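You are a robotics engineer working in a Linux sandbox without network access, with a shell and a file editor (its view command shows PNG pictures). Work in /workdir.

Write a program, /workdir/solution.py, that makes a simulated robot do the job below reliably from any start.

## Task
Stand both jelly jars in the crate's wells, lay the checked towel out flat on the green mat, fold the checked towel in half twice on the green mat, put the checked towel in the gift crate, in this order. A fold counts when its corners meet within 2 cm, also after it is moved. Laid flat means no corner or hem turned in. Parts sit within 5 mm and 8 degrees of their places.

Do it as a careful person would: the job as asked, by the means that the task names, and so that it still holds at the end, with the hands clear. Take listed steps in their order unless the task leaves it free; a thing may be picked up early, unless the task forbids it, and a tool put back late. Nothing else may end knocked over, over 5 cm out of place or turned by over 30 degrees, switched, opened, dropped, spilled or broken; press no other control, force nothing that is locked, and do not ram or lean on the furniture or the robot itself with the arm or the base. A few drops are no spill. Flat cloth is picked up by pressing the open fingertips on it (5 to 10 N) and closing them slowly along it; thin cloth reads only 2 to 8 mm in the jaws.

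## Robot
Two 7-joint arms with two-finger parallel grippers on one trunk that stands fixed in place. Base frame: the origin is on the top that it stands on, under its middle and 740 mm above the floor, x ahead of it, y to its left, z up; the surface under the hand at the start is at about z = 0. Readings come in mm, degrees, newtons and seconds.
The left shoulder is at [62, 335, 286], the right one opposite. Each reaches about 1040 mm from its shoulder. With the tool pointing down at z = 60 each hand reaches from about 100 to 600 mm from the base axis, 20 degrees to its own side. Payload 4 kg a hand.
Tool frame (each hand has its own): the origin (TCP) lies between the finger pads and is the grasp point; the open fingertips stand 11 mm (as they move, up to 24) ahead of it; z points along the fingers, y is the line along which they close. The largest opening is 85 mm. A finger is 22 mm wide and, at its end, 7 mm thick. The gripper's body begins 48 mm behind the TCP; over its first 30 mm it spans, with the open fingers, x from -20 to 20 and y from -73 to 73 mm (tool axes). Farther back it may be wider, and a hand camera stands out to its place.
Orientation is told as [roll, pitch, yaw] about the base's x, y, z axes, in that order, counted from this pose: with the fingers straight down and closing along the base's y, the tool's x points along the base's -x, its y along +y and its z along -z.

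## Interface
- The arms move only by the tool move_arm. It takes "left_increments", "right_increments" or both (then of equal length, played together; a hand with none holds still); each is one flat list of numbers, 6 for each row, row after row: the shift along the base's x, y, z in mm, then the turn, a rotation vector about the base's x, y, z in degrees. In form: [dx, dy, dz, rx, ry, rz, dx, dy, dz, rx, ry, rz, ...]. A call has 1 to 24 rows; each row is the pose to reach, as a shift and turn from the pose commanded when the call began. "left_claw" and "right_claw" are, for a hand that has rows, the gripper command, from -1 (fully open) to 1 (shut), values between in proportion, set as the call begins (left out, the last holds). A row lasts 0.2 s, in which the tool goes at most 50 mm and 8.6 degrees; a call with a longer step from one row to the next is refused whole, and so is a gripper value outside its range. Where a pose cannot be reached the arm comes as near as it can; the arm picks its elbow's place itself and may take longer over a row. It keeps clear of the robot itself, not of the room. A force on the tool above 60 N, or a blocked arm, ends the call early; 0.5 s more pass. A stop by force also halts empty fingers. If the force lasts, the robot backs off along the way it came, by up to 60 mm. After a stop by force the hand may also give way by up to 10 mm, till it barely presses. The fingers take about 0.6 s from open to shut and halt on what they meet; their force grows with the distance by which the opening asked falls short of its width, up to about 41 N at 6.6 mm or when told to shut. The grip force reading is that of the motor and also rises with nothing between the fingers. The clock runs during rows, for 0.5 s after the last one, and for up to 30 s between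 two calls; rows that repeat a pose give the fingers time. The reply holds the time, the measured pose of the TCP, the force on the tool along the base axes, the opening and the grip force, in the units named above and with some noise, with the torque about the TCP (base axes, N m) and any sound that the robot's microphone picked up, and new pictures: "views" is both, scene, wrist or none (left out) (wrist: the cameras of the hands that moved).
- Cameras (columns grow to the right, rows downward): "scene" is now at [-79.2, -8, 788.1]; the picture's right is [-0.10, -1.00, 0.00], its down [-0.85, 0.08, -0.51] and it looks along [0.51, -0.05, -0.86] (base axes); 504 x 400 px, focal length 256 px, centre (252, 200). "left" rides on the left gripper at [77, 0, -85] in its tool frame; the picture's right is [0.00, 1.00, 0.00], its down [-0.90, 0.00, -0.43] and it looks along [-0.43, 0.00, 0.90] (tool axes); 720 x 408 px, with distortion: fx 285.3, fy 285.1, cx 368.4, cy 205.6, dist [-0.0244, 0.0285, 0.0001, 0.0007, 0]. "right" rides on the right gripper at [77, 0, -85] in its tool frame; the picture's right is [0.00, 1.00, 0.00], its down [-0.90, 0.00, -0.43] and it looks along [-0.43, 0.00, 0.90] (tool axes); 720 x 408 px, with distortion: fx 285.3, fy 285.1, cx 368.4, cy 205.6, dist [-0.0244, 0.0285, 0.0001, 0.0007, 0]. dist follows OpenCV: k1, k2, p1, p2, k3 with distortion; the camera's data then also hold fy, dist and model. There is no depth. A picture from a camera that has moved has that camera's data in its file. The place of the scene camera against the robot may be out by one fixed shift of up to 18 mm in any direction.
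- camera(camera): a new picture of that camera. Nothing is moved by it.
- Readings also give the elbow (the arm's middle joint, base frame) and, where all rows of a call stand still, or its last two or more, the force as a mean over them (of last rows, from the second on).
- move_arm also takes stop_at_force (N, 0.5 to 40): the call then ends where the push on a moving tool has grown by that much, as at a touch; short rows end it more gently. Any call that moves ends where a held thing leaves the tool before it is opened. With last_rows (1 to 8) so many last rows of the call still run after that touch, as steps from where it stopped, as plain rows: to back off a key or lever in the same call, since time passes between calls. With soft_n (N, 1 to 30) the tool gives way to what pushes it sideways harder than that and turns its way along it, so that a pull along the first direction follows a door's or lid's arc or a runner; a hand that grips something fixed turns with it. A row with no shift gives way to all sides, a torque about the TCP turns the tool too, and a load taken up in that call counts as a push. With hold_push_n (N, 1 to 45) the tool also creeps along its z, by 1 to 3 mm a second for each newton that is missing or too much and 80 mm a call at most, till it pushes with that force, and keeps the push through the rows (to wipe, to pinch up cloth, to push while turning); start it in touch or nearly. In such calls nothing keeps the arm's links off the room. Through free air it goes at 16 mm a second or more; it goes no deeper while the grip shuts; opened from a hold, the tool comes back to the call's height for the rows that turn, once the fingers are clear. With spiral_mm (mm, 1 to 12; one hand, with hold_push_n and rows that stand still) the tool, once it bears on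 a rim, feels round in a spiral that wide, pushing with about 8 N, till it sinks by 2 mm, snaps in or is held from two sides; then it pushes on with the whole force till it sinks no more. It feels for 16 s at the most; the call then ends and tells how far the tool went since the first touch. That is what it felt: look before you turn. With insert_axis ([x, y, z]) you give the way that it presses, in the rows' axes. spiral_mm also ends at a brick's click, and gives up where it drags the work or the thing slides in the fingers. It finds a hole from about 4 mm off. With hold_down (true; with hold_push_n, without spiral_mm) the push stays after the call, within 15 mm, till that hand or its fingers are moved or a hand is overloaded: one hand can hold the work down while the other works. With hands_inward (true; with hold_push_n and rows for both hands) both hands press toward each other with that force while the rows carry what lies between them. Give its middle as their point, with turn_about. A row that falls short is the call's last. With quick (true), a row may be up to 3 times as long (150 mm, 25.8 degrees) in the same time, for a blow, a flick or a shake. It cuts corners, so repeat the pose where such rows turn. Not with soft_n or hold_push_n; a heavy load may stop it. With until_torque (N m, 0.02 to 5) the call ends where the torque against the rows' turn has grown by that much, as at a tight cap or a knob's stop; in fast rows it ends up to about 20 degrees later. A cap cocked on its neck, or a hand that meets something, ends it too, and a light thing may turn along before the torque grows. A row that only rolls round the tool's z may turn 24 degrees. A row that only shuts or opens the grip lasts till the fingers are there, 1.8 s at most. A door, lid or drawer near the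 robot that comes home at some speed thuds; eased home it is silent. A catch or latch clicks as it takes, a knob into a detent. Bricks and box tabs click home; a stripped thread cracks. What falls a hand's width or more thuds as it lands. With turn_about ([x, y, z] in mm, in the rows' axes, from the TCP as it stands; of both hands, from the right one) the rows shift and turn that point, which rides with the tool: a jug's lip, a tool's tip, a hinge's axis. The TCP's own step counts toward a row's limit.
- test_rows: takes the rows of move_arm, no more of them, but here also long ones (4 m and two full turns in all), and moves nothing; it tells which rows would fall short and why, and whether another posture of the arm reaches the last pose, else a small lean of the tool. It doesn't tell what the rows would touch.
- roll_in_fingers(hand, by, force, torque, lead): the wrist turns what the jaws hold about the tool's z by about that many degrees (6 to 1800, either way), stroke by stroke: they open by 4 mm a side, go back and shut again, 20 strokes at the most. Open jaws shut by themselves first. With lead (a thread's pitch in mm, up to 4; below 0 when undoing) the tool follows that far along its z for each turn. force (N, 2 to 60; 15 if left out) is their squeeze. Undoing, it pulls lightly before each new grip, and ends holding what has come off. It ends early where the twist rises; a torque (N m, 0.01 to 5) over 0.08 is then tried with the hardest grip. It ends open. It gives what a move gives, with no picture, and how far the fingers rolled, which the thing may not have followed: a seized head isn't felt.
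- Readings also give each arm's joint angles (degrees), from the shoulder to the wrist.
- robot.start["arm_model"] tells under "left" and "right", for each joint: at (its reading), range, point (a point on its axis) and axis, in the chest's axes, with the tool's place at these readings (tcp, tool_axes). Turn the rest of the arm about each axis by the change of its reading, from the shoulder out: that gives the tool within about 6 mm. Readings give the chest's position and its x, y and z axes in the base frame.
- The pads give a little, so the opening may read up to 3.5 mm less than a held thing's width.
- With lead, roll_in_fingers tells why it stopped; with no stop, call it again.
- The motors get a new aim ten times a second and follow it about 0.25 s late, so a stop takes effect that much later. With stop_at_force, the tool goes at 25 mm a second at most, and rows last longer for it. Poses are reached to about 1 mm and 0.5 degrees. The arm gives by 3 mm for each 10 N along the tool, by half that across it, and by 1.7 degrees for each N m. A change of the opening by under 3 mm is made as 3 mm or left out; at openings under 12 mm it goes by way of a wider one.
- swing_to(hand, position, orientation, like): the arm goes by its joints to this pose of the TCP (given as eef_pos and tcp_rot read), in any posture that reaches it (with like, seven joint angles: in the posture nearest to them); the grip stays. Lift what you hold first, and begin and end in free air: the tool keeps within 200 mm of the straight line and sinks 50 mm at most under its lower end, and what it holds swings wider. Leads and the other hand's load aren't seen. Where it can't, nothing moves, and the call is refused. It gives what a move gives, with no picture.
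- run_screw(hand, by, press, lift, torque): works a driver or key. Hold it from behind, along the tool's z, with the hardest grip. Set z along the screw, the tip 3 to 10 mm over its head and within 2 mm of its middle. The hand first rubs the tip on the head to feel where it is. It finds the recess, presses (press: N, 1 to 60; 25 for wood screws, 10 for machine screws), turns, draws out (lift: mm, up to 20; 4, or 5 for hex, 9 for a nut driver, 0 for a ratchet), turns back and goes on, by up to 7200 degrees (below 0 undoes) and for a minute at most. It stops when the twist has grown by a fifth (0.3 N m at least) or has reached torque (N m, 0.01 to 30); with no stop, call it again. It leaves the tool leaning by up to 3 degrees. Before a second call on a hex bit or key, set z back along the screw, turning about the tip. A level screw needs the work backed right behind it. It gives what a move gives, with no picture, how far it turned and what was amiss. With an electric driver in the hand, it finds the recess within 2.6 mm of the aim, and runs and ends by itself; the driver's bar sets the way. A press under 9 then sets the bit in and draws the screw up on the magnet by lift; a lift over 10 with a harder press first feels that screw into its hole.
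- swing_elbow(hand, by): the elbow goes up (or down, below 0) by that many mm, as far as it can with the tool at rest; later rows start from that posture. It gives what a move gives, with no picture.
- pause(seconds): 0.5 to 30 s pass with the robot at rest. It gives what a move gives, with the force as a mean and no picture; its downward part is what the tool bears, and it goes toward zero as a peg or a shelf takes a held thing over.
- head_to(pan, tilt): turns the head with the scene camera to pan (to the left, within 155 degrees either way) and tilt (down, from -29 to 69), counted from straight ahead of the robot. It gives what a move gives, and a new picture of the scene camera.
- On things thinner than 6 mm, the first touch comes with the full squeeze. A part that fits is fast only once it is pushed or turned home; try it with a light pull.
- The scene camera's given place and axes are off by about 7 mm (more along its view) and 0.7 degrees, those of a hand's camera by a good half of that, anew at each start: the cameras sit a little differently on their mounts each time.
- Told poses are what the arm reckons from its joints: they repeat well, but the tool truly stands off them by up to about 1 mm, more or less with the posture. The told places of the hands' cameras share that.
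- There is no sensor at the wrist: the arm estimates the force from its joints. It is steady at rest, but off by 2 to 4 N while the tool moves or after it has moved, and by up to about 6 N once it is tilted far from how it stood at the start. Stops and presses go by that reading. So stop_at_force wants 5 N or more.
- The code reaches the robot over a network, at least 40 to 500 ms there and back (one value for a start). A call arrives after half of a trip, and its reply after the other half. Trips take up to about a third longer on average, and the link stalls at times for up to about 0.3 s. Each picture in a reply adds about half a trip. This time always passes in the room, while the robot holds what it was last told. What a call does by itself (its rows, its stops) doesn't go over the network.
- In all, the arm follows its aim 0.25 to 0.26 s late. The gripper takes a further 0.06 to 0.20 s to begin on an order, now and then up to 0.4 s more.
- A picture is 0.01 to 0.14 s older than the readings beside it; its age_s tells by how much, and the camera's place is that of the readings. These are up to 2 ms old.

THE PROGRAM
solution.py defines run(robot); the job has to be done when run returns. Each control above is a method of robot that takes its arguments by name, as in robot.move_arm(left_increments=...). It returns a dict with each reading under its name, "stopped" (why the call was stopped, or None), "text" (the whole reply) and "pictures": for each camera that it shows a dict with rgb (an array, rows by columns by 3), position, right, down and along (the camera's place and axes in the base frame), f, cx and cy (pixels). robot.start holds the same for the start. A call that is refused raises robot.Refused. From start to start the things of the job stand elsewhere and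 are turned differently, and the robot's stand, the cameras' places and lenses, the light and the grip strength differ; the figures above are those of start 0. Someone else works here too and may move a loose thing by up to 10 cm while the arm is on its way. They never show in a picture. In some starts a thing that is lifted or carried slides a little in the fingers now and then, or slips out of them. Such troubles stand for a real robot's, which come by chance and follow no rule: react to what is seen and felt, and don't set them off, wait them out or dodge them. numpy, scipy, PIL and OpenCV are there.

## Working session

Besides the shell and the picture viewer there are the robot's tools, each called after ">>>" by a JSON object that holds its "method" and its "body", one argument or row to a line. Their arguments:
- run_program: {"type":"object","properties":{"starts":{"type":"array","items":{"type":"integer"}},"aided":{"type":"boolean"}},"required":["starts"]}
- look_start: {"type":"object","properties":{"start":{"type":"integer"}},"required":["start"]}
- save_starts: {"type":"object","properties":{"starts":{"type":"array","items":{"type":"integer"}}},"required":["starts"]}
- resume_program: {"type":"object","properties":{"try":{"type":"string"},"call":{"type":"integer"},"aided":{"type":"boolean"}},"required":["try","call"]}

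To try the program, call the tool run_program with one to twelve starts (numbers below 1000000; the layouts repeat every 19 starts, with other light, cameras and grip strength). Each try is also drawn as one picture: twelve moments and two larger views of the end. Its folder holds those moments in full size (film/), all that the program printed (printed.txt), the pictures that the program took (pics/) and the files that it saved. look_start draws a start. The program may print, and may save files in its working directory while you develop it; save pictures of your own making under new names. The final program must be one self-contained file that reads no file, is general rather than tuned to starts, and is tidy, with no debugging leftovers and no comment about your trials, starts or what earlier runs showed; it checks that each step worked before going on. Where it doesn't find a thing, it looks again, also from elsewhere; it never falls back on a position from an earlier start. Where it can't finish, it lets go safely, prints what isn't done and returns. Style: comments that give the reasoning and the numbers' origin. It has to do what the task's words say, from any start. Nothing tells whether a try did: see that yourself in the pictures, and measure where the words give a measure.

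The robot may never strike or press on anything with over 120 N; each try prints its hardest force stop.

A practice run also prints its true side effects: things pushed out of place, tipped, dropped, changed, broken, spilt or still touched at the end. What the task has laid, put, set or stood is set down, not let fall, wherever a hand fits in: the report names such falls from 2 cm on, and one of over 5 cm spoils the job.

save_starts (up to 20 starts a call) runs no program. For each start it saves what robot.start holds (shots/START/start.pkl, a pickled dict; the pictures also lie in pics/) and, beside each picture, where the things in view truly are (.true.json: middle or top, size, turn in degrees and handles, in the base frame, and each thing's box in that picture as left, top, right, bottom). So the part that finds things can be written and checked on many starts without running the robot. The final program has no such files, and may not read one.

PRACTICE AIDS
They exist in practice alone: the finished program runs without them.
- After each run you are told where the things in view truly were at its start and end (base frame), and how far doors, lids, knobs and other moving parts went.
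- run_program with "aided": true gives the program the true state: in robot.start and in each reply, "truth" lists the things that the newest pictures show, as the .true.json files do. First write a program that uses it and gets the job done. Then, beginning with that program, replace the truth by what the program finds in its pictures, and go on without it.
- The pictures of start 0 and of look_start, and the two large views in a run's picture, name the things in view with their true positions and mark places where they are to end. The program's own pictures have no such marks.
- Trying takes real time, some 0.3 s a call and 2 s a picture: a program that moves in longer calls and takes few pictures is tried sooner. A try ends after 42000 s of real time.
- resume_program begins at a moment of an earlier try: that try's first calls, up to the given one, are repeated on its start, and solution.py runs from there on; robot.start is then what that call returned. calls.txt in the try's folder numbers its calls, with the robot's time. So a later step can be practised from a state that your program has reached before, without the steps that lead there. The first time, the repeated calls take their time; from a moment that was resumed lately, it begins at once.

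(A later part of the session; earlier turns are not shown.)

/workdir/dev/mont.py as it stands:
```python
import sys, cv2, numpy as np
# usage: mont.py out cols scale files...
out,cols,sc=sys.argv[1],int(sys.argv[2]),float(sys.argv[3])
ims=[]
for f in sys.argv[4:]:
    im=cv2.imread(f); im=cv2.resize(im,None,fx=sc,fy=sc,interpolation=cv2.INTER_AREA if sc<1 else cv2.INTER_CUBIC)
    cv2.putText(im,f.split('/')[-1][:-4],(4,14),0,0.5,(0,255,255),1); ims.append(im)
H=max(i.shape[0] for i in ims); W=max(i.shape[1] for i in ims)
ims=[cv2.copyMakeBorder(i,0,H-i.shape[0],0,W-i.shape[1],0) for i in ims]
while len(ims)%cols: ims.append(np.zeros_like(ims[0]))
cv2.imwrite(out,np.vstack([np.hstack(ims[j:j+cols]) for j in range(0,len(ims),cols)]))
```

>>> {"method": "run_program", "body": {
  "starts": [6,8,14,16,1,2],
  "aided": true
}}

```text
start 6: the program ran to its end; ended at 38 s after 21 calls; force stops 0; side effects: none; picture: runs/004_start6/film.png
truly, at the start (base frame, mm): cactus jelly jar middle [602.0, 305.0, 41.0], turned 139.0 degrees; cactus jelly jar middle [216.0, 349.0, 41.0], turned 72.0 degrees; checked towel middle [526.0, -273.0, 22.0], its own corners [[584.0, -413.0, 12.0], [505.0, -369.0, 3.0], [470.0, -180.0, 3.0], [581.0, -290.0, 43.0]], 22% lying open; green mat top [285.0, -220.0, 2.0], turned 90.0 degrees; gift crate top [269.0, 185.0, 5.0], turned 90.0 degrees; gift crate middle [303.0, 185.0, 20.0], turned 90.0 degrees
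truly, at the end (base frame, mm): cactus jelly jar middle [440.0, 117.0, 46.0], turned 143.0 degrees; cactus jelly jar middle [441.0, 251.0, 46.0], turned 66.0 degrees; checked towel middle [526.0, -273.0, 22.0], its own corners [[584.0, -413.0, 12.0], [505.0, -369.0, 3.0], [470.0, -180.0, 3.0], [581.0, -290.0, 43.0]], 22% lying open; green mat top [285.0, -220.0, 2.0], turned 90.0 degrees; gift crate top [269.0, 185.0, 5.0], turned 90.0 degrees; gift crate middle [303.0, 185.0, 20.0], turned 90.0 degrees; press lid middle [348.0, 565.0, 21.0], turned 90.0 degrees; press lever middle [190.0, 530.0, 25.0], turned 180.0 degrees
82.0], 'yaw': 143.0, 'tilt': 0, 'foot_top_z': [5.0, 87.0]}, {'name': 'cactus jelly jar', 'centre': [216.0, 349.0, 41.0], 'size': [56.0, 56.0, 82.0], 'yaw': 72.0, 'tilt': 0, 'foot_top_z': [0.0, 82.0]}]
12 over t 24.5 None l:[217.1, 348.3, 169.3] [0.2, -26.0, -174.7] F[-2.1, -0.2, 0.7] w85.1 r:[385.9, -279.9, 258.2] [0.2, 4.8, -180.0] F[-0.5, -0.3, 0.7] w85.1 wall 1813.1
jar [216. 349.  41.] 25.891040415330117
13 down t 26.6 None l:[215.4, 349.1, 63.6] [-0.4, -26.0, -175.0] F[-0.1, 0.6, 1.0] w85.1 r:[385.9, -279.9, 258.1] [0.2, 4.7, -180.0] F[-0.5, -0.2, 0.7] w85.1 wall 1819.6
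14 shut t 28.3 None l:[215.5, 349.3, 64.5] [-0.4, -26.0, -175.0] F[0.0, 1.0, 2.3] w56.1 r:[385.9, -279.9, 258.2] [0.2, 4.8, -180.0] F[-0.5, -0.2, 0.6] w85.1 wall 1827.8
15 carry t 30.6 None l:[439.5, 251.8, 121.7] [0.2, -25.9, -174.7] F[-1.9, 1.2, -3.1] w55.7 r:[385.9, -280.0, 258.2] [0.2, 4.8, -180.0] F[-0.5, -0.2, 0.6] w85.1 wall 1841.1
[{'name': 'cactus jelly jar', 'centre': [440.0, 117.0, 46.0], 'size': [56.0, 56.0, 82.0], 'yaw': 143.0, 'tilt': 0, 'foot_top_z': [5.0, 87.0]}, {'name': 'cactus jelly jar', 'centre': [441.0, 251.0, 96.0], 'size': [56.0, 56.0, 82.0], 'yaw': 67.0, 'tilt': 1, 'foot_top_z': [54.0, 138.0]}]
16 down t 31.4 None l:[438.9, 252.3, 107.7] [0.2, -26.0, -174.7] F[0.4, 0.6, -1.5] w55.7 r:[385.9, -279.8, 258.1] [0.2, 4.7, -180.0] F[-0.6, -0.1, 0.7] w85.1 wall 1845.8
17 insert t 33.8 stopped in row 6 (left hand): the force on the tool changed by as much as was asked; the commanded pose now lies on the row's line, as far along as the tool got l:[439.3, 252.2, 72.0] [0.1, -26.0, -175.0] F[-0.8, 1.7, -1.7] w55.7 r:[385.9, -279.8, 258.2] [0.2, 4.7, -180.0] F[-0.5, -0.2, 0.7] w85.1 wall 1856.4
18 open t 34.8 None l:[439.4, 252.1, 72.2] [0.1, -25.9, -175.0] F[-0.6, 1.5, 0.4] w75.2 r:[385.9, -279.9, 258.2] [0.2, 4.7, -180.0] F[-0.5, -0.2, 0.7] w85.1 wall 1858.9
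19 up t 36.6 None l:[439.5, 251.7, 179.4] [0.1, -26.0, -175.0] F[-0.7, 0.8, -0.1] w75.2 r:[385.9, -279.9, 258.2] [0.2, 4.8, -180.0] F[-0.5, -0.2, 0.7] w85.1 wall 1863.9
[{'name': 'cactus jelly jar', 'centre': [440.0, 117.0, 46.0], 'size': [56.0, 56.0, 82.0], 'yaw': 143.0, 'tilt': 0, 'foot_top_z': [5.0, 87.0]}, {'name': 'cactus jelly jar', 'centre': [441.0, 251.0, 46.0], 'size': [56.0, 56.0, 82.0], 'yaw': 66.0, 'tilt': 0, 'foot_top_z': [5.0, 87.0]}]
20 check t 38.4 None l:[410.7, 184.9, 197.3] [-0.1, 15.3, -179.7] F[1.4, 1.4, -0.4] w85.1 r:[385.9, -279.8, 258.1] [0.2, 4.7, -180.0] F[-0.5, -0.2, 0.6] w85.1 wall 1870.9

start 8: the program ran to its end; ended at 48 s after 21 calls; force stops 0; side effects: none; picture: runs/004_start8/film.png
truly, at the start (base frame, mm): cactus jelly jar middle [602.0, 107.0, 41.0], turned -107.0 degrees; cactus jelly jar middle [385.0, 293.0, 41.0], turned -155.0 degrees; checked towel middle [609.0, -328.0, 17.0], its own corners [[696.0, -443.0, 1.0], [609.0, -446.0, 1.0], [575.0, -245.0, 1.0], [663.0, -223.0, 1.0]], 29% lying open; green mat top [285.0, -320.0, 2.0], turned 90.0 degrees; gift crate top [269.0, 85.0, 5.0], turned 90.0 degrees; gift crate middle [303.0, 85.0, 20.0], turned 90.0 degrees
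truly, at the end (base frame, mm): cactus jelly jar middle [441.0, 18.0, 46.0], turned -107.0 degrees; cactus jelly jar middle [439.0, 152.0, 46.0], turned -155.0 degrees; checked towel middle [609.0, -328.0, 17.0], its own corners [[696.0, -443.0, 1.0], [609.0, -446.0, 1.0], [575.0, -245.0, 1.0], [663.0, -223.0, 1.0]], 29% lying open; green mat top [285.0, -320.0, 2.0], turned 90.0 degrees; gift crate top [269.0, 85.0, 5.0], turned 90.0 degrees; gift crate middle [303.0, 85.0, 20.0], turned 90.0 degrees; press lid middle [347.0, 465.0, 21.0], turned 90.0 degrees; press lever middle [190.0, 430.0, 25.0], turned 180.0 degrees
 18.0, 46.0], 'size': [56.0, 56.0, 82.0], 'yaw': -107.0, 'tilt': 0, 'foot_top_z': [5.0, 87.0]}, {'name': 'cactus jelly jar', 'centre': [385.0, 293.0, 41.0], 'size': [56.0, 56.0, 82.0], 'yaw': -155.0, 'tilt': 0, 'foot_top_z': [0.0, 82.0]}]
12 over t 31.8 None l:[384.1, 293.9, 169.7] [0.4, -0.1, 172.6] F[2.1, -0.5, -1.7] w84.8 r:[386.2, -380.0, 258.6] [0.0, 4.9, 179.9] F[-1.2, 0.7, -0.6] w85.1 wall 1844.1
jar [385. 293.  41.] 0.0
13 down t 33.8 None l:[385.8, 292.7, 63.6] [-0.3, 0.0, 172.5] F[1.3, -0.7, -1.2] w84.8 r:[386.1, -380.1, 258.7] [0.0, 4.9, 179.9] F[-1.2, 0.6, -0.7] w85.1 wall 1850.5
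14 shut t 35.8 None l:[385.8, 292.7, 64.1] [-0.3, 0.1, 172.5] F[1.9, -0.5, -1.0] w55.0 r:[386.2, -380.0, 258.6] [0.0, 4.9, 179.9] F[-1.2, 0.6, -0.7] w85.1 wall 1861.5
15 carry t 38.1 None l:[438.4, 150.6, 120.4] [-0.3, -0.2, 172.5] F[1.6, 0.3, -4.9] w55.0 r:[386.1, -380.1, 258.7] [0.0, 4.9, 179.9] F[-1.2, 0.6, -0.6] w85.1 wall 1873.0
[{'name': 'cactus jelly jar', 'centre': [440.0, 18.0, 46.0], 'size': [56.0, 56.0, 82.0], 'yaw': -107.0, 'tilt': 0, 'foot_top_z': [5.0, 87.0]}, {'name': 'cactus jelly jar', 'centre': [438.0, 151.0, 97.0], 'size': [56.0, 56.0, 82.0], 'yaw': -155.0, 'tilt': 0, 'foot_top_z': [56.0, 138.0]}]
16 down t 39.5 None l:[440.6, 152.7, 109.2] [0.4, 0.0, 172.5] F[1.2, -1.5, -1.2] w55.0 r:[386.2, -380.0, 258.6] [0.0, 4.9, 179.9] F[-1.2, 0.6, -0.6] w85.1 wall 1878.8
17 insert t 42.5 stopped in row 6 (left hand): the force on the tool changed by as much as was asked; the commanded pose now lies on the row's line, as far along as the tool got l:[439.5, 152.1, 69.2] [-0.1, 0.0, 172.6] F[0.1, 1.6, -1.7] w55.0 r:[386.2, -380.0, 258.6] [0.0, 4.9, 179.9] F[-1.1, 0.7, -0.5] w85.1 wall 1896.0
18 open t 43.8 None l:[439.5, 152.1, 69.2] [-0.1, 0.0, 172.6] F[-0.6, 1.0, -1.0] w75.5 r:[386.2, -380.0, 258.6] [0.0, 4.9, 179.9] F[-1.2, 0.6, -0.5] w85.1 wall 1903.0
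19 up t 45.3 None l:[439.4, 151.9, 180.7] [0.0, 0.4, 172.6] F[1.7, -2.0, -3.0] w75.5 r:[386.2, -380.0, 258.6] [0.0, 4.9, 179.9] F[-1.1, 0.6, -0.5] w85.1 wall 1909.8
[{'name': 'cactus jelly jar', 'centre': [441.0, 18.0, 46.0], 'size': [56.0, 56.0, 82.0], 'yaw': -107.0, 'tilt': 0, 'foot_top_z': [5.0, 87.0]}, {'name': 'cactus jelly jar', 'centre': [439.0, 152.0, 46.0], 'size': [56.0, 56.0, 82.0], 'yaw': -155.0, 'tilt': 0, 'foot_top_z': [5.0, 87.0]}]
20 check t 47.2 None l:[410.6, 85.2, 197.0] [0.2, 14.7, -179.7] F[1.3, 1.7, -3.2] w85.1 r:[386.1, -380.1, 258.6] [0.0, 4.9, 179.9] F[-1.2, 0.6, -0.5] w85.1 wall 1917.8

start 14: the program ran to its end; ended at 52 s after 21 calls; force stops 0; side effects: none; picture: runs/004_start14/film.png
truly, at the start (base frame, mm): cactus jelly jar middle [352.0, 363.0, 41.0], turned 134.0 degrees; cactus jelly jar middle [241.0, 369.0, 41.0], turned 99.0 degrees; checked towel middle [567.0, -307.0, 21.0], its own corners [[688.0, -391.0, 6.0], [610.0, -407.0, 1.0], [472.0, -226.0, 1.0], [613.0, -372.0, 38.0]], 21% lying open; green mat top [235.0, -270.0, 2.0], turned 90.0 degrees; gift crate top [219.0, 135.0, 5.0], turned 90.0 degrees; gift crate middle [253.0, 135.0, 20.0], turned 90.0 degrees
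truly, at the end (base frame, mm): cactus jelly jar middle [389.0, 67.0, 46.0], turned 135.0 degrees; cactus jelly jar middle [389.0, 200.0, 46.0], turned 94.0 degrees; checked towel middle [567.0, -307.0, 21.0], its own corners [[688.0, -391.0, 6.0], [610.0, -407.0, 1.0], [472.0, -226.0, 1.0], [613.0, -372.0, 38.0]], 21% lying open; green mat top [235.0, -270.0, 2.0], turned 90.0 degrees; gift crate top [219.0, 135.0, 5.0], turned 90.0 degrees; gift crate middle [253.0, 135.0, 20.0], turned 90.0 degrees; press lid middle [298.0, 515.0, 21.0], turned 90.0 degrees; press lever middle [140.0, 480.0, 25.0], turned 180.0 degrees
.0, 'tilt': 0, 'foot_top_z': [5.0, 87.0]}, {'name': 'cactus jelly jar', 'centre': [241.0, 369.0, 41.0], 'size': [56.0, 56.0, 82.0], 'yaw': 99.0, 'tilt': 0, 'foot_top_z': [0.0, 82.0]}]
12 over t 33.7 None l:[241.1, 368.8, 169.6] [0.6, -20.2, -169.8] F[0.0, -0.9, 0.4] w84.7 r:[335.9, -329.3, 258.1] [-0.2, 5.1, -180.0] F[-0.8, -1.3, -0.4] w85.3 wall 1856.8
jar [241. 369.  41.] 20.349177294383466
13 down t 35.6 None l:[240.9, 368.9, 64.1] [-0.3, -20.8, -169.1] F[0.2, -0.2, 0.6] w84.7 r:[335.9, -329.4, 258.1] [-0.2, 5.1, -180.0] F[-0.8, -1.3, -0.5] w85.3 wall 1862.6
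14 shut t 37.8 None l:[241.4, 369.3, 64.6] [-0.3, -20.5, -169.1] F[0.1, -1.0, 0.6] w56.0 r:[335.9, -329.4, 258.1] [-0.2, 5.1, -180.0] F[-0.8, -1.3, -0.4] w85.3 wall 1872.8
15 carry t 41.1 None l:[389.0, 202.8, 121.7] [-0.1, -20.3, -169.2] F[0.6, 0.0, -2.0] w56.0 r:[335.9, -329.3, 258.1] [-0.2, 5.1, -180.0] F[-0.8, -1.2, -0.4] w85.3 wall 1888.1
[{'name': 'cactus jelly jar', 'centre': [389.0, 67.0, 46.0], 'size': [56.0, 56.0, 82.0], 'yaw': 135.0, 'tilt': 0, 'foot_top_z': [5.0, 87.0]}, {'name': 'cactus jelly jar', 'centre': [389.0, 202.0, 98.0], 'size': [56.0, 56.0, 82.0], 'yaw': 99.0, 'tilt': 0, 'foot_top_z': [57.0, 139.0]}]
16 down t 43.2 None l:[389.8, 201.1, 108.0] [-0.1, -20.3, -169.2] F[0.0, -0.8, -2.2] w56.0 r:[335.9, -329.4, 258.1] [-0.2, 5.1, -180.0] F[-0.8, -1.3, -0.3] w85.3 wall 1898.2
17 insert t 46.1 stopped in row 6 (left hand): the force on the tool changed by as much as was asked; the commanded pose now lies on the row's line, as far along as the tool got l:[388.9, 201.3, 69.5] [-0.1, -20.3, -169.2] F[0.3, -0.6, -1.7] w55.7 r:[335.9, -329.4, 258.1] [-0.2, 5.1, -180.0] F[-0.8, -1.2, -0.3] w85.3 wall 1912.0
18 open t 47.7 None l:[390.0, 201.1, 69.8] [-0.1, -20.3, -169.2] F[0.0, -0.4, 1.0] w74.8 r:[335.9, -329.4, 258.1] [-0.2, 5.1, -180.0] F[-0.7, -1.2, -0.4] w85.3 wall 1916.7
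19 up t 49.4 None l:[388.9, 202.8, 180.3] [0.0, -20.1, -169.1] F[0.0, 0.0, -0.6] w74.8 r:[335.9, -329.4, 258.1] [-0.1, 5.1, -180.0] F[-0.7, -1.2, -0.4] w85.3 wall 1921.2
[{'name': 'cactus jelly jar', 'centre': [389.0, 67.0, 46.0], 'size': [56.0, 56.0, 82.0], 'yaw': 135.0, 'tilt': 0, 'foot_top_z': [5.0, 87.0]}, {'name': 'cactus jelly jar', 'centre': [389.0, 200.0, 46.0], 'size': [56.0, 56.0, 82.0], 'yaw': 94.0, 'tilt': 0, 'foot_top_z': [5.0, 87.0]}]
20 check t 51.5 None l:[361.1, 134.5, 197.6] [0.1, 14.5, 179.9] F[0.1, -0.1, 0.0] w84.7 r:[335.9, -329.4, 258.2] [-0.2, 5.0, -180.0] F[-0.9, -1.2, -0.3] w85.3 wall 1930.9

start 16: the program ran to its end; ended at 50 s after 21 calls; force stops 0; side effects: none; picture: runs/004_start16/film.png
truly, at the start (base frame, mm): cactus jelly jar middle [236.0, 285.0, 41.0], turned 85.0 degrees; cactus jelly jar middle [469.0, 362.0, 41.0], turned 150.0 degrees; checked towel middle [536.0, -354.0, 20.0], its own corners [[625.0, -412.0, 1.0], [514.0, -468.0, 1.0], [469.0, -250.0, 1.0], [627.0, -359.0, 1.0]], 22% lying open; green mat top [235.0, -270.0, 2.0], turned 90.0 degrees; gift crate top [219.0, 135.0, 5.0], turned 90.0 degrees; gift crate middle [253.0, 135.0, 20.0], turned 90.0 degrees
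truly, at the end (base frame, mm): cactus jelly jar middle [388.0, 69.0, 46.0], turned 85.0 degrees; cactus jelly jar middle [389.0, 202.0, 46.0], turned 150.0 degrees; checked towel middle [536.0, -354.0, 20.0], its own corners [[625.0, -412.0, 1.0], [514.0, -468.0, 1.0], [469.0, -250.0, 1.0], [627.0, -359.0, 1.0]], 22% lying open; green mat top [235.0, -270.0, 2.0], turned 90.0 degrees; gift crate top [219.0, 135.0, 5.0], turned 90.0 degrees; gift crate middle [253.0, 135.0, 20.0], turned 90.0 degrees; press lid middle [298.0, 515.0, 21.0], turned 90.0 degrees; press lever middle [140.0, 480.0, 25.0], turned 180.0 degrees
, 69.0, 46.0], 'size': [56.0, 56.0, 82.0], 'yaw': 85.0, 'tilt': 0, 'foot_top_z': [5.0, 87.0]}, {'name': 'cactus jelly jar', 'centre': [469.0, 362.0, 41.0], 'size': [56.0, 56.0, 82.0], 'yaw': 150.0, 'tilt': 0, 'foot_top_z': [0.0, 82.0]}]
12 over t 32.9 None l:[469.2, 360.4, 169.5] [0.1, -0.1, -176.5] F[-1.8, -0.3, -0.4] w85.1 r:[336.3, -329.5, 257.5] [0.1, 4.9, -179.9] F[-0.1, 0.7, 0.2] w85.1 wall 1849.0
jar [469. 362.  41.] 0.0
13 down t 35.0 None l:[469.5, 362.6, 63.6] [0.2, 0.0, -176.0] F[-0.7, 0.6, -0.9] w85.1 r:[336.3, -329.4, 257.5] [0.1, 4.9, -179.9] F[-0.2, 0.4, -0.1] w85.1 wall 1855.9
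14 shut t 37.8 None l:[468.8, 363.0, 64.2] [0.2, 0.0, -176.0] F[0.1, -0.3, -0.8] w54.8 r:[336.3, -329.4, 257.5] [0.1, 4.9, -179.9] F[-0.2, 0.5, 0.2] w85.1 wall 1866.0
15 carry t 40.4 None l:[389.3, 202.0, 121.9] [0.2, 0.0, -176.0] F[0.1, 1.4, -4.0] w54.8 r:[336.3, -329.5, 257.5] [0.2, 4.9, -179.9] F[-0.3, 0.6, 0.1] w85.1 wall 1879.4
[{'name': 'cactus jelly jar', 'centre': [388.0, 69.0, 46.0], 'size': [56.0, 56.0, 82.0], 'yaw': 85.0, 'tilt': 0, 'foot_top_z': [5.0, 87.0]}, {'name': 'cactus jelly jar', 'centre': [389.0, 202.0, 99.0], 'size': [56.0, 56.0, 82.0], 'yaw': 150.0, 'tilt': 0, 'foot_top_z': [58.0, 140.0]}]
16 down t 41.8 None l:[390.2, 201.6, 108.3] [-0.4, 0.0, -176.5] F[-1.8, -0.2, -2.4] w54.8 r:[336.3, -329.4, 257.5] [0.1, 4.9, -179.9] F[-0.2, 0.5, 0.0] w85.1 wall 1885.9
17 insert t 44.6 stopped in row 6 (left hand): the force on the tool changed by as much as was asked; the commanded pose now lies on the row's line, as far along as the tool got l:[389.9, 202.3, 68.9] [0.1, -0.1, -175.9] F[0.3, -0.1, -0.3] w54.8 r:[336.3, -329.5, 257.5] [0.1, 4.9, -179.9] F[-0.2, 0.6, 0.2] w85.1 wall 1900.5
18 open t 46.0 None l:[389.9, 202.3, 69.1] [0.1, -0.1, -175.9] F[0.1, 0.1, 1.7] w75.7 r:[336.3, -329.4, 257.5] [0.1, 4.9, -179.9] F[-0.4, 0.4, 0.2] w85.1 wall 1906.5
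19 up t 47.6 None l:[388.6, 202.5, 180.0] [-0.2, 0.4, -176.4] F[-0.7, 0.7, -0.9] w75.7 r:[336.4, -329.4, 257.6] [0.1, 4.9, -179.9] F[-0.2, 0.7, 0.2] w85.1 wall 1913.9
[{'name': 'cactus jelly jar', 'centre': [388.0, 69.0, 46.0], 'size': [56.0, 56.0, 82.0], 'yaw': 85.0, 'tilt': 0, 'foot_top_z': [5.0, 87.0]}, {'name': 'cactus jelly jar', 'centre': [389.0, 202.0, 46.0], 'size': [56.0, 56.0, 82.0], 'yaw': 150.0, 'tilt': 0, 'foot_top_z': [5.0, 87.0]}]
20 check t 49.5 None l:[361.2, 133.9, 198.4] [0.1, 14.9, -179.9] F[0.3, 0.1, 0.5] w85.1 r:[336.3, -329.5, 257.6] [0.2, 4.9, -179.9] F[-0.2, 0.5, 0.2] w85.1 wall 1919.2

start 1: the program ran to its end; ended at 46 s after 21 calls; force stops 0; side effects: none; picture: runs/004_start1/film.png
truly, at the start (base frame, mm): cactus jelly jar middle [537.0, 324.0, 41.0], turned -132.0 degrees; cactus jelly jar middle [447.0, 370.0, 41.0], turned 177.0 degrees; checked towel middle [593.0, -257.0, 26.0], its own corners [[711.0, -332.0, 23.0], [637.0, -345.0, 1.0], [519.0, -190.0, 2.0], [674.0, -308.0, 37.0]], 19% lying open; green mat top [285.0, -220.0, 2.0], turned 90.0 degrees; gift crate top [269.0, 185.0, 5.0], turned 90.0 degrees; gift crate middle [303.0, 185.0, 20.0], turned 90.0 degrees
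truly, at the end (base frame, mm): cactus jelly jar middle [439.0, 118.0, 46.0], turned -131.0 degrees; cactus jelly jar middle [440.0, 253.0, 46.0], turned 177.0 degrees; checked towel middle [593.0, -257.0, 26.0], its own corners [[711.0, -332.0, 23.0], [637.0, -345.0, 1.0], [519.0, -190.0, 2.0], [674.0, -308.0, 37.0]], 19% lying open; green mat top [285.0, -220.0, 2.0], turned 90.0 degrees; gift crate top [269.0, 185.0, 5.0], turned 90.0 degrees; gift crate middle [303.0, 185.0, 20.0], turned 90.0 degrees; press lid middle [348.0, 565.0, 21.0], turned 90.0 degrees; press lever middle [190.0, 530.0, 25.0], turned 180.0 degrees
46.0], 'size': [56.0, 56.0, 82.0], 'yaw': -131.0, 'tilt': 0, 'foot_top_z': [5.0, 87.0]}, {'name': 'cactus jelly jar', 'centre': [447.0, 370.0, 41.0], 'size': [56.0, 56.0, 82.0], 'yaw': 177.0, 'tilt': 0, 'foot_top_z': [0.0, 82.0]}]
12 over t 30.7 None l:[447.1, 371.1, 169.9] [-0.1, -0.3, -174.9] F[0.3, 0.1, 0.2] w84.7 r:[386.5, -279.0, 259.1] [-0.1, 5.1, 179.8] F[0.3, -0.7, 1.1] w85.2 wall 1841.2
jar [447. 370.  41.] 0.0
13 down t 32.7 None l:[447.0, 369.3, 63.8] [-0.1, 0.1, -174.9] F[1.5, -0.7, -0.3] w84.7 r:[386.5, -279.3, 259.1] [-0.1, 5.1, 179.8] F[0.4, -0.6, 1.1] w85.2 wall 1848.1
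14 shut t 34.7 None l:[447.1, 368.9, 64.3] [-0.1, 0.2, -174.9] F[0.8, -0.1, 0.8] w55.7 r:[386.5, -279.3, 259.1] [-0.2, 5.1, 179.8] F[0.4, -0.6, 1.1] w85.2 wall 1856.9
15 carry t 36.9 None l:[439.8, 252.0, 121.5] [0.1, -0.1, -174.8] F[-1.5, 0.6, -3.3] w55.7 r:[386.5, -279.3, 259.1] [-0.1, 5.1, 179.8] F[0.4, -0.7, 1.1] w85.2 wall 1867.6
[{'name': 'cactus jelly jar', 'centre': [439.0, 118.0, 46.0], 'size': [56.0, 56.0, 82.0], 'yaw': -131.0, 'tilt': 0, 'foot_top_z': [5.0, 87.0]}, {'name': 'cactus jelly jar', 'centre': [440.0, 253.0, 98.0], 'size': [56.0, 56.0, 82.0], 'yaw': 177.0, 'tilt': 0, 'foot_top_z': [57.0, 140.0]}]
16 down t 38.2 None l:[439.2, 252.3, 108.0] [0.2, -0.1, -174.8] F[-0.3, 1.7, -2.5] w55.7 r:[386.5, -279.2, 259.1] [-0.2, 5.1, 179.8] F[0.4, -0.6, 1.1] w85.2 wall 1873.9
17 insert t 41.1 stopped in row 6 (left hand): the force on the tool changed by as much as was asked; the commanded pose now lies on the row's line, as far along as the tool got l:[439.5, 252.3, 69.2] [0.0, 0.2, -174.7] F[-0.5, 1.9, -2.3] w55.7 r:[386.5, -279.2, 259.1] [-0.2, 5.1, 179.8] F[0.5, -0.6, 1.1] w85.2 wall 1887.7
18 open t 42.4 None l:[439.7, 252.3, 69.3] [0.0, 0.2, -174.7] F[-0.4, 2.2, 0.0] w74.9 r:[386.5, -279.2, 259.1] [-0.2, 5.1, 179.8] F[0.4, -0.6, 1.0] w85.2 wall 1893.7
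19 up t 43.9 None l:[439.0, 251.6, 180.5] [0.0, 0.2, -174.8] F[-0.2, -0.7, -0.6] w74.9 r:[386.5, -279.2, 259.0] [-0.2, 5.1, 179.8] F[0.5, -0.6, 1.2] w85.2 wall 1900.2
[{'name': 'cactus jelly jar', 'centre': [439.0, 118.0, 46.0], 'size': [56.0, 56.0, 82.0], 'yaw': -131.0, 'tilt': 0, 'foot_top_z': [5.0, 87.0]}, {'name': 'cactus jelly jar', 'centre': [440.0, 253.0, 46.0], 'size': [56.0, 56.0, 82.0], 'yaw': 177.0, 'tilt': 0, 'foot_top_z': [5.0, 87.0]}]
20 check t 45.5 None l:[410.3, 184.8, 197.2] [-0.2, 15.0, 180.0] F[-0.8, 1.0, -1.0] w85.2 r:[386.5, -279.2, 259.1] [-0.2, 5.1, 179.8] F[0.5, -0.6, 1.2] w85.2 wall 1907.3

start 2: the program ran to its end; ended at 45 s after 21 calls; force stops 0; side effects: none; picture: runs/004_start2/film.png
truly, at the start (base frame, mm): cactus jelly jar middle [558.0, 366.0, 41.0], turned 148.0 degrees; cactus jelly jar middle [370.0, 410.0, 41.0], turned -112.0 degrees; checked towel middle [608.0, -293.0, 25.0], its own corners [[690.0, -415.0, 14.0], [601.0, -389.0, 12.0], [572.0, -209.0, 4.0], [649.0, -346.0, 46.0]], 19% lying open; green mat top [285.0, -220.0, 2.0], turned 90.0 degrees; gift crate top [269.0, 185.0, 5.0], turned 90.0 degrees; gift crate middle [303.0, 185.0, 20.0], turned 90.0 degrees
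truly, at the end (base frame, mm): cactus jelly jar middle [573.0, 322.0, 41.0], turned 117.0 degrees; cactus jelly jar middle [439.0, 252.0, 46.0], turned -112.0 degrees; checked towel middle [608.0, -293.0, 25.0], its own corners [[690.0, -415.0, 14.0], [601.0, -389.0, 12.0], [572.0, -209.0, 4.0], [649.0, -346.0, 46.0]], 19% lying open; green mat top [285.0, -220.0, 2.0], turned 90.0 degrees; gift crate top [269.0, 185.0, 5.0], turned 90.0 degrees; gift crate middle [303.0, 185.0, 20.0], turned 90.0 degrees; press lid middle [348.0, 565.0, 21.0], turned 90.0 degrees; press lever middle [190.0, 530.0, 25.0], turned 180.0 degrees
, 'size': [56.0, 56.0, 82.0], 'yaw': 117.0, 'tilt': 0, 'foot_top_z': [0.0, 82.0]}, {'name': 'cactus jelly jar', 'centre': [370.0, 410.0, 41.0], 'size': [56.0, 56.0, 82.0], 'yaw': -112.0, 'tilt': 0, 'foot_top_z': [0.0, 82.0]}]
12 over t 31.0 None l:[369.5, 410.7, 169.4] [0.0, -0.2, -166.1] F[1.6, -1.7, -0.2] w85.2 r:[385.8, -279.7, 258.3] [0.1, 5.0, -180.0] F[0.0, -0.7, 0.0] w85.2 wall 1839.7
jar [370. 410.  41.] 0.0
13 down t 32.5 None l:[371.1, 409.3, 63.1] [-0.2, -0.3, -166.2] F[-0.9, 0.1, 1.3] w85.2 r:[385.7, -279.7, 258.4] [0.1, 5.0, -180.0] F[0.0, -0.8, 0.0] w85.2 wall 1844.8
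14 shut t 34.3 None l:[370.3, 409.0, 63.9] [-0.1, 0.1, -166.4] F[0.8, -1.6, -0.1] w55.2 r:[385.8, -279.7, 258.3] [0.1, 5.0, -180.0] F[0.0, -0.9, 0.1] w85.2 wall 1854.2
15 carry t 37.0 None l:[439.4, 253.3, 122.2] [-0.1, 0.1, -166.4] F[0.1, -0.1, -1.9] w55.2 r:[385.8, -279.7, 258.3] [0.1, 5.0, -180.0] F[0.1, -1.0, 0.1] w85.2 wall 1867.6
[{'name': 'cactus jelly jar', 'centre': [573.0, 322.0, 41.0], 'size': [56.0, 56.0, 82.0], 'yaw': 117.0, 'tilt': 0, 'foot_top_z': [0.0, 82.0]}, {'name': 'cactus jelly jar', 'centre': [439.0, 253.0, 99.0], 'size': [56.0, 56.0, 82.0], 'yaw': -112.0, 'tilt': 0, 'foot_top_z': [58.0, 140.0]}]
16 down t 38.6 None l:[440.3, 251.0, 108.0] [-0.1, 0.1, -166.4] F[0.0, 0.6, -2.7] w55.2 r:[385.8, -279.7, 258.3] [0.1, 5.0, -180.0] F[-0.1, -0.7, -0.1] w85.2 wall 1876.3
17 insert t 41.3 stopped in row 6 (left hand): the force on the tool changed by as much as was asked; the commanded pose now lies on the row's line, as far along as the tool got l:[439.9, 252.3, 68.9] [-0.1, 0.1, -166.4] F[0.6, -0.7, -2.5] w55.2 r:[385.8, -279.7, 258.3] [0.1, 5.0, -180.0] F[0.1, -0.9, -0.1] w85.2 wall 1889.8
18 open t 42.4 None l:[438.9, 252.4, 69.1] [-0.1, 0.1, -166.4] F[1.0, -1.4, -0.3] w75.6 r:[385.8, -279.7, 258.3] [0.1, 5.0, -180.0] F[0.1, -0.7, -0.2] w85.2 wall 1894.9
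19 up t 43.8 None l:[439.8, 251.7, 180.1] [-0.1, 0.0, -165.9] F[0.0, 0.1, -1.1] w75.6 r:[385.7, -279.7, 258.2] [0.1, 4.9, -180.0] F[0.0, -0.7, 0.0] w85.2 wall 1901.6
[{'name': 'cactus jelly jar', 'centre': [573.0, 322.0, 41.0], 'size': [56.0, 56.0, 82.0], 'yaw': 117.0, 'tilt': 0, 'foot_top_z': [0.0, 82.0]}, {'name': 'cactus jelly jar', 'centre': [439.0, 252.0, 46.0], 'size': [56.0, 56.0, 82.0], 'yaw': -112.0, 'tilt': 0, 'foot_top_z': [5.0, 87.0]}]
20 check t 45.1 None l:[410.5, 184.5, 197.4] [0.0, 14.8, 179.7] F[1.2, 0.5, -1.8] w85.2 r:[385.8, -279.7, 258.2] [0.1, 4.9, -180.0] F[0.2, -0.7, 0.0] w85.2 wall 1908.5
```

```bash
cd /workdir; for d in runs/004*; do echo $d; grep -o "wall.*" $d/printed.txt | sed -n '1p;$p'; done
```

```text
runs/004_start1
wall 1722.4
wall 1907.3
runs/004_start14
wall 1721.2
wall 1930.9
runs/004_start16
wall 1722.2
wall 1919.2
runs/004_start2
wall 1720.3
wall 1908.5
runs/004_start6
wall 1721.0
wall 1870.9
runs/004_start8
wall 1724.0
wall 1917.8
```

```bash
cd /workdir; sed -n '1,3p' runs/004_start2/printed.txt | cut -c1-150; grep -n -i -A12 "^3 v3" runs/004_start2/printed.txt | tail -12 | cut -c1-330; P=runs/004_start2/pics; ls $P/*.png | xargs -n1 basename | tr '\n' ' '; python3 dev/mont.py view/a.png 3 0.7 $(ls $P/*.png | grep -v 000_ | grep -v scene| head -15)
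```

```text
1 v1 t 1.6 None l:[452.5, 329.8, 328.2] [-0.1, 15.0, -0.2] F[-0.8, -1.5, -1.3] w85.2 r:[408.2, -280.1, 360.0] [0.1, 24.7, -0.2] F[0.3, -0.2, 1.3] w85.
2 v2 t 5.1 None l:[344.8, 112.3, 277.9] [0.3, 15.2, 90.3] F[0.2, 1.1, -0.7] w85.2 r:[345.4, -472.4, 278.4] [-0.1, 15.3, -89.9] F[-0.2, 0.3, 2.1] w85.2
3 v3 t 8.7 None l:[386.1, 160.1, 238.5] [-0.1, 5.0, 179.8] F[-0.8, -1.3, 1.7] w85.2 r:[385.8, -279.5, 258.2] [0.1, 4.9, -180.0] F[0.1, -0.7, 0.1] w85.
4-right hand would fall short: row 2, 3 (row 2: joint 4 at its end (1 is at the shoulder); short by 205.0 mm and 0.0 degrees; no clear posture reaches the last pose from here; it does with the tool turned by [30.0, 0.0, 3.0] degrees about the base axes)
5-4 over t 12.0 None l:[557.9, 365.5, 171.0] [0.0, -0.2, -176.3] F[-0.5, -1.0, -0.4] w85.2 r:[385.7, -279.8, 258.2] [0.1, 4.9, -180.0] F[0.0, -0.8, 0.1] w85.2 wall 1759.9
6-jar [558. 366.  41.] 0.0
7-5 down t 13.5 None l:[560.7, 358.4, 86.3] [2.4, 0.5, -177.3] F[-7.0, -5.7, 38.1] w84.0 r:[385.5, -279.9, 258.5] [0.1, 5.0, -180.0] F[0.0, -0.8, 0.1] w85.2 wall 1765.8
8-6 shut t 19.2 None l:[560.8, 366.5, 74.1] [0.8, 0.9, -176.7] F[-1.3, 1.2, 18.5] w49.2 r:[385.6, -279.9, 258.4] [0.1, 5.0, -180.0] F[-0.1, -0.7, 0.0] w85.2 wall 1792.3
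9-7 carry t 20.3 stopped in row 3 (left hand): the held thing left the tool; the commanded pose is now the measured one l:[548.0, 351.9, 112.0] [-0.9, -0.7, -176.1] F[1.0, 0.9, -0.5] w28.8 r:[385.8, -279.7, 258.3] [0.1, 4.9, -180.0] F[0.1, -0.8, 0.1] w85.2 wall 1799.3
10-[{'name': 'cactus jelly jar', 'centre': [568.0, 347.0, 46.0], 'size': [56.0, 56.0, 82.0], 'yaw': 159.0, 'tilt': 44, 'foot_top_z': [-9.0, 102.0]}, {'name': 'cactus jelly jar', 'centre': [370.0, 410.0, 41.0], 'size': [56.0, 56.0, 82.0], 'yaw': -112.0, 'tilt': 0, 'foot_top_z': [0.0, 82.0]}]
11-8 down t 23.0 None l:[440.0, 119.4, 108.0] [0.2, 0.2, -176.5] F[0.7, -1.0, 0.4] w28.8 r:[385.7, -279.8, 258.3] [0.1, 5.0, -180.0] F[-0.1, -0.8, 0.1] w85.2 wall 1810.4
12-9 insert t 26.2 None l:[439.3, 117.8, 61.7] [0.1, 0.0, -176.5] F[-0.5, 0.0, 0.2] w28.8 r:[385.7, -279.8, 258.3] [0.1, 5.0, -180.0] F[0.0, -0.8, 0.0] w85.2 wall 1821.4
13-10 open t 27.5 None l:[439.0, 117.0, 61.7] [-0.4, -0.3, -176.5] F[1.9, 1.1, -0.5] w75.6 r:[385.7, -279.8, 258.3] [0.1, 5.0, -180.0] F[0.0, -0.6, 0.1] w85.2 wall 1826.1
14-11 up t 28.9 None l:[439.5, 118.3, 180.7] [0.4, 0.2, -176.4] F[-1.1, -1.1, -0.4] w75.6 r:[385.7, -279.8, 258.2] [0.1, 4.9, -180.0] F[-0.1, -0.8, 0.1] w85.2 wall 1831.6
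15-[{'name': 'cactus jelly jar', 'centre': [573.0, 322.0, 41.0], 'size': [56.0, 56.0, 82.0], 'yaw': 117.0, 'tilt': 0, 'foot_top_z': [0.0, 82.0]}, {'name': 'cactus jelly jar', 'centre': [370.0, 410.0, 41.0], 'size': [56.0, 56.0, 82.0], 'yaw': -112.0, 'tilt': 0, 'foot_top_z': [0.0, 82.0]}]
000_left.png 000_right.png 000_scene.png 001_left.png 001_right.png 001_scene.png 002_left.png 002_right.png 003_left.png 003_right.png 006_left.png 008_left.png 010_left.png 015_left.png 016_left.png 019_left.png 020_left.png 025_left.png 027_left.png 027_scene.png 
```

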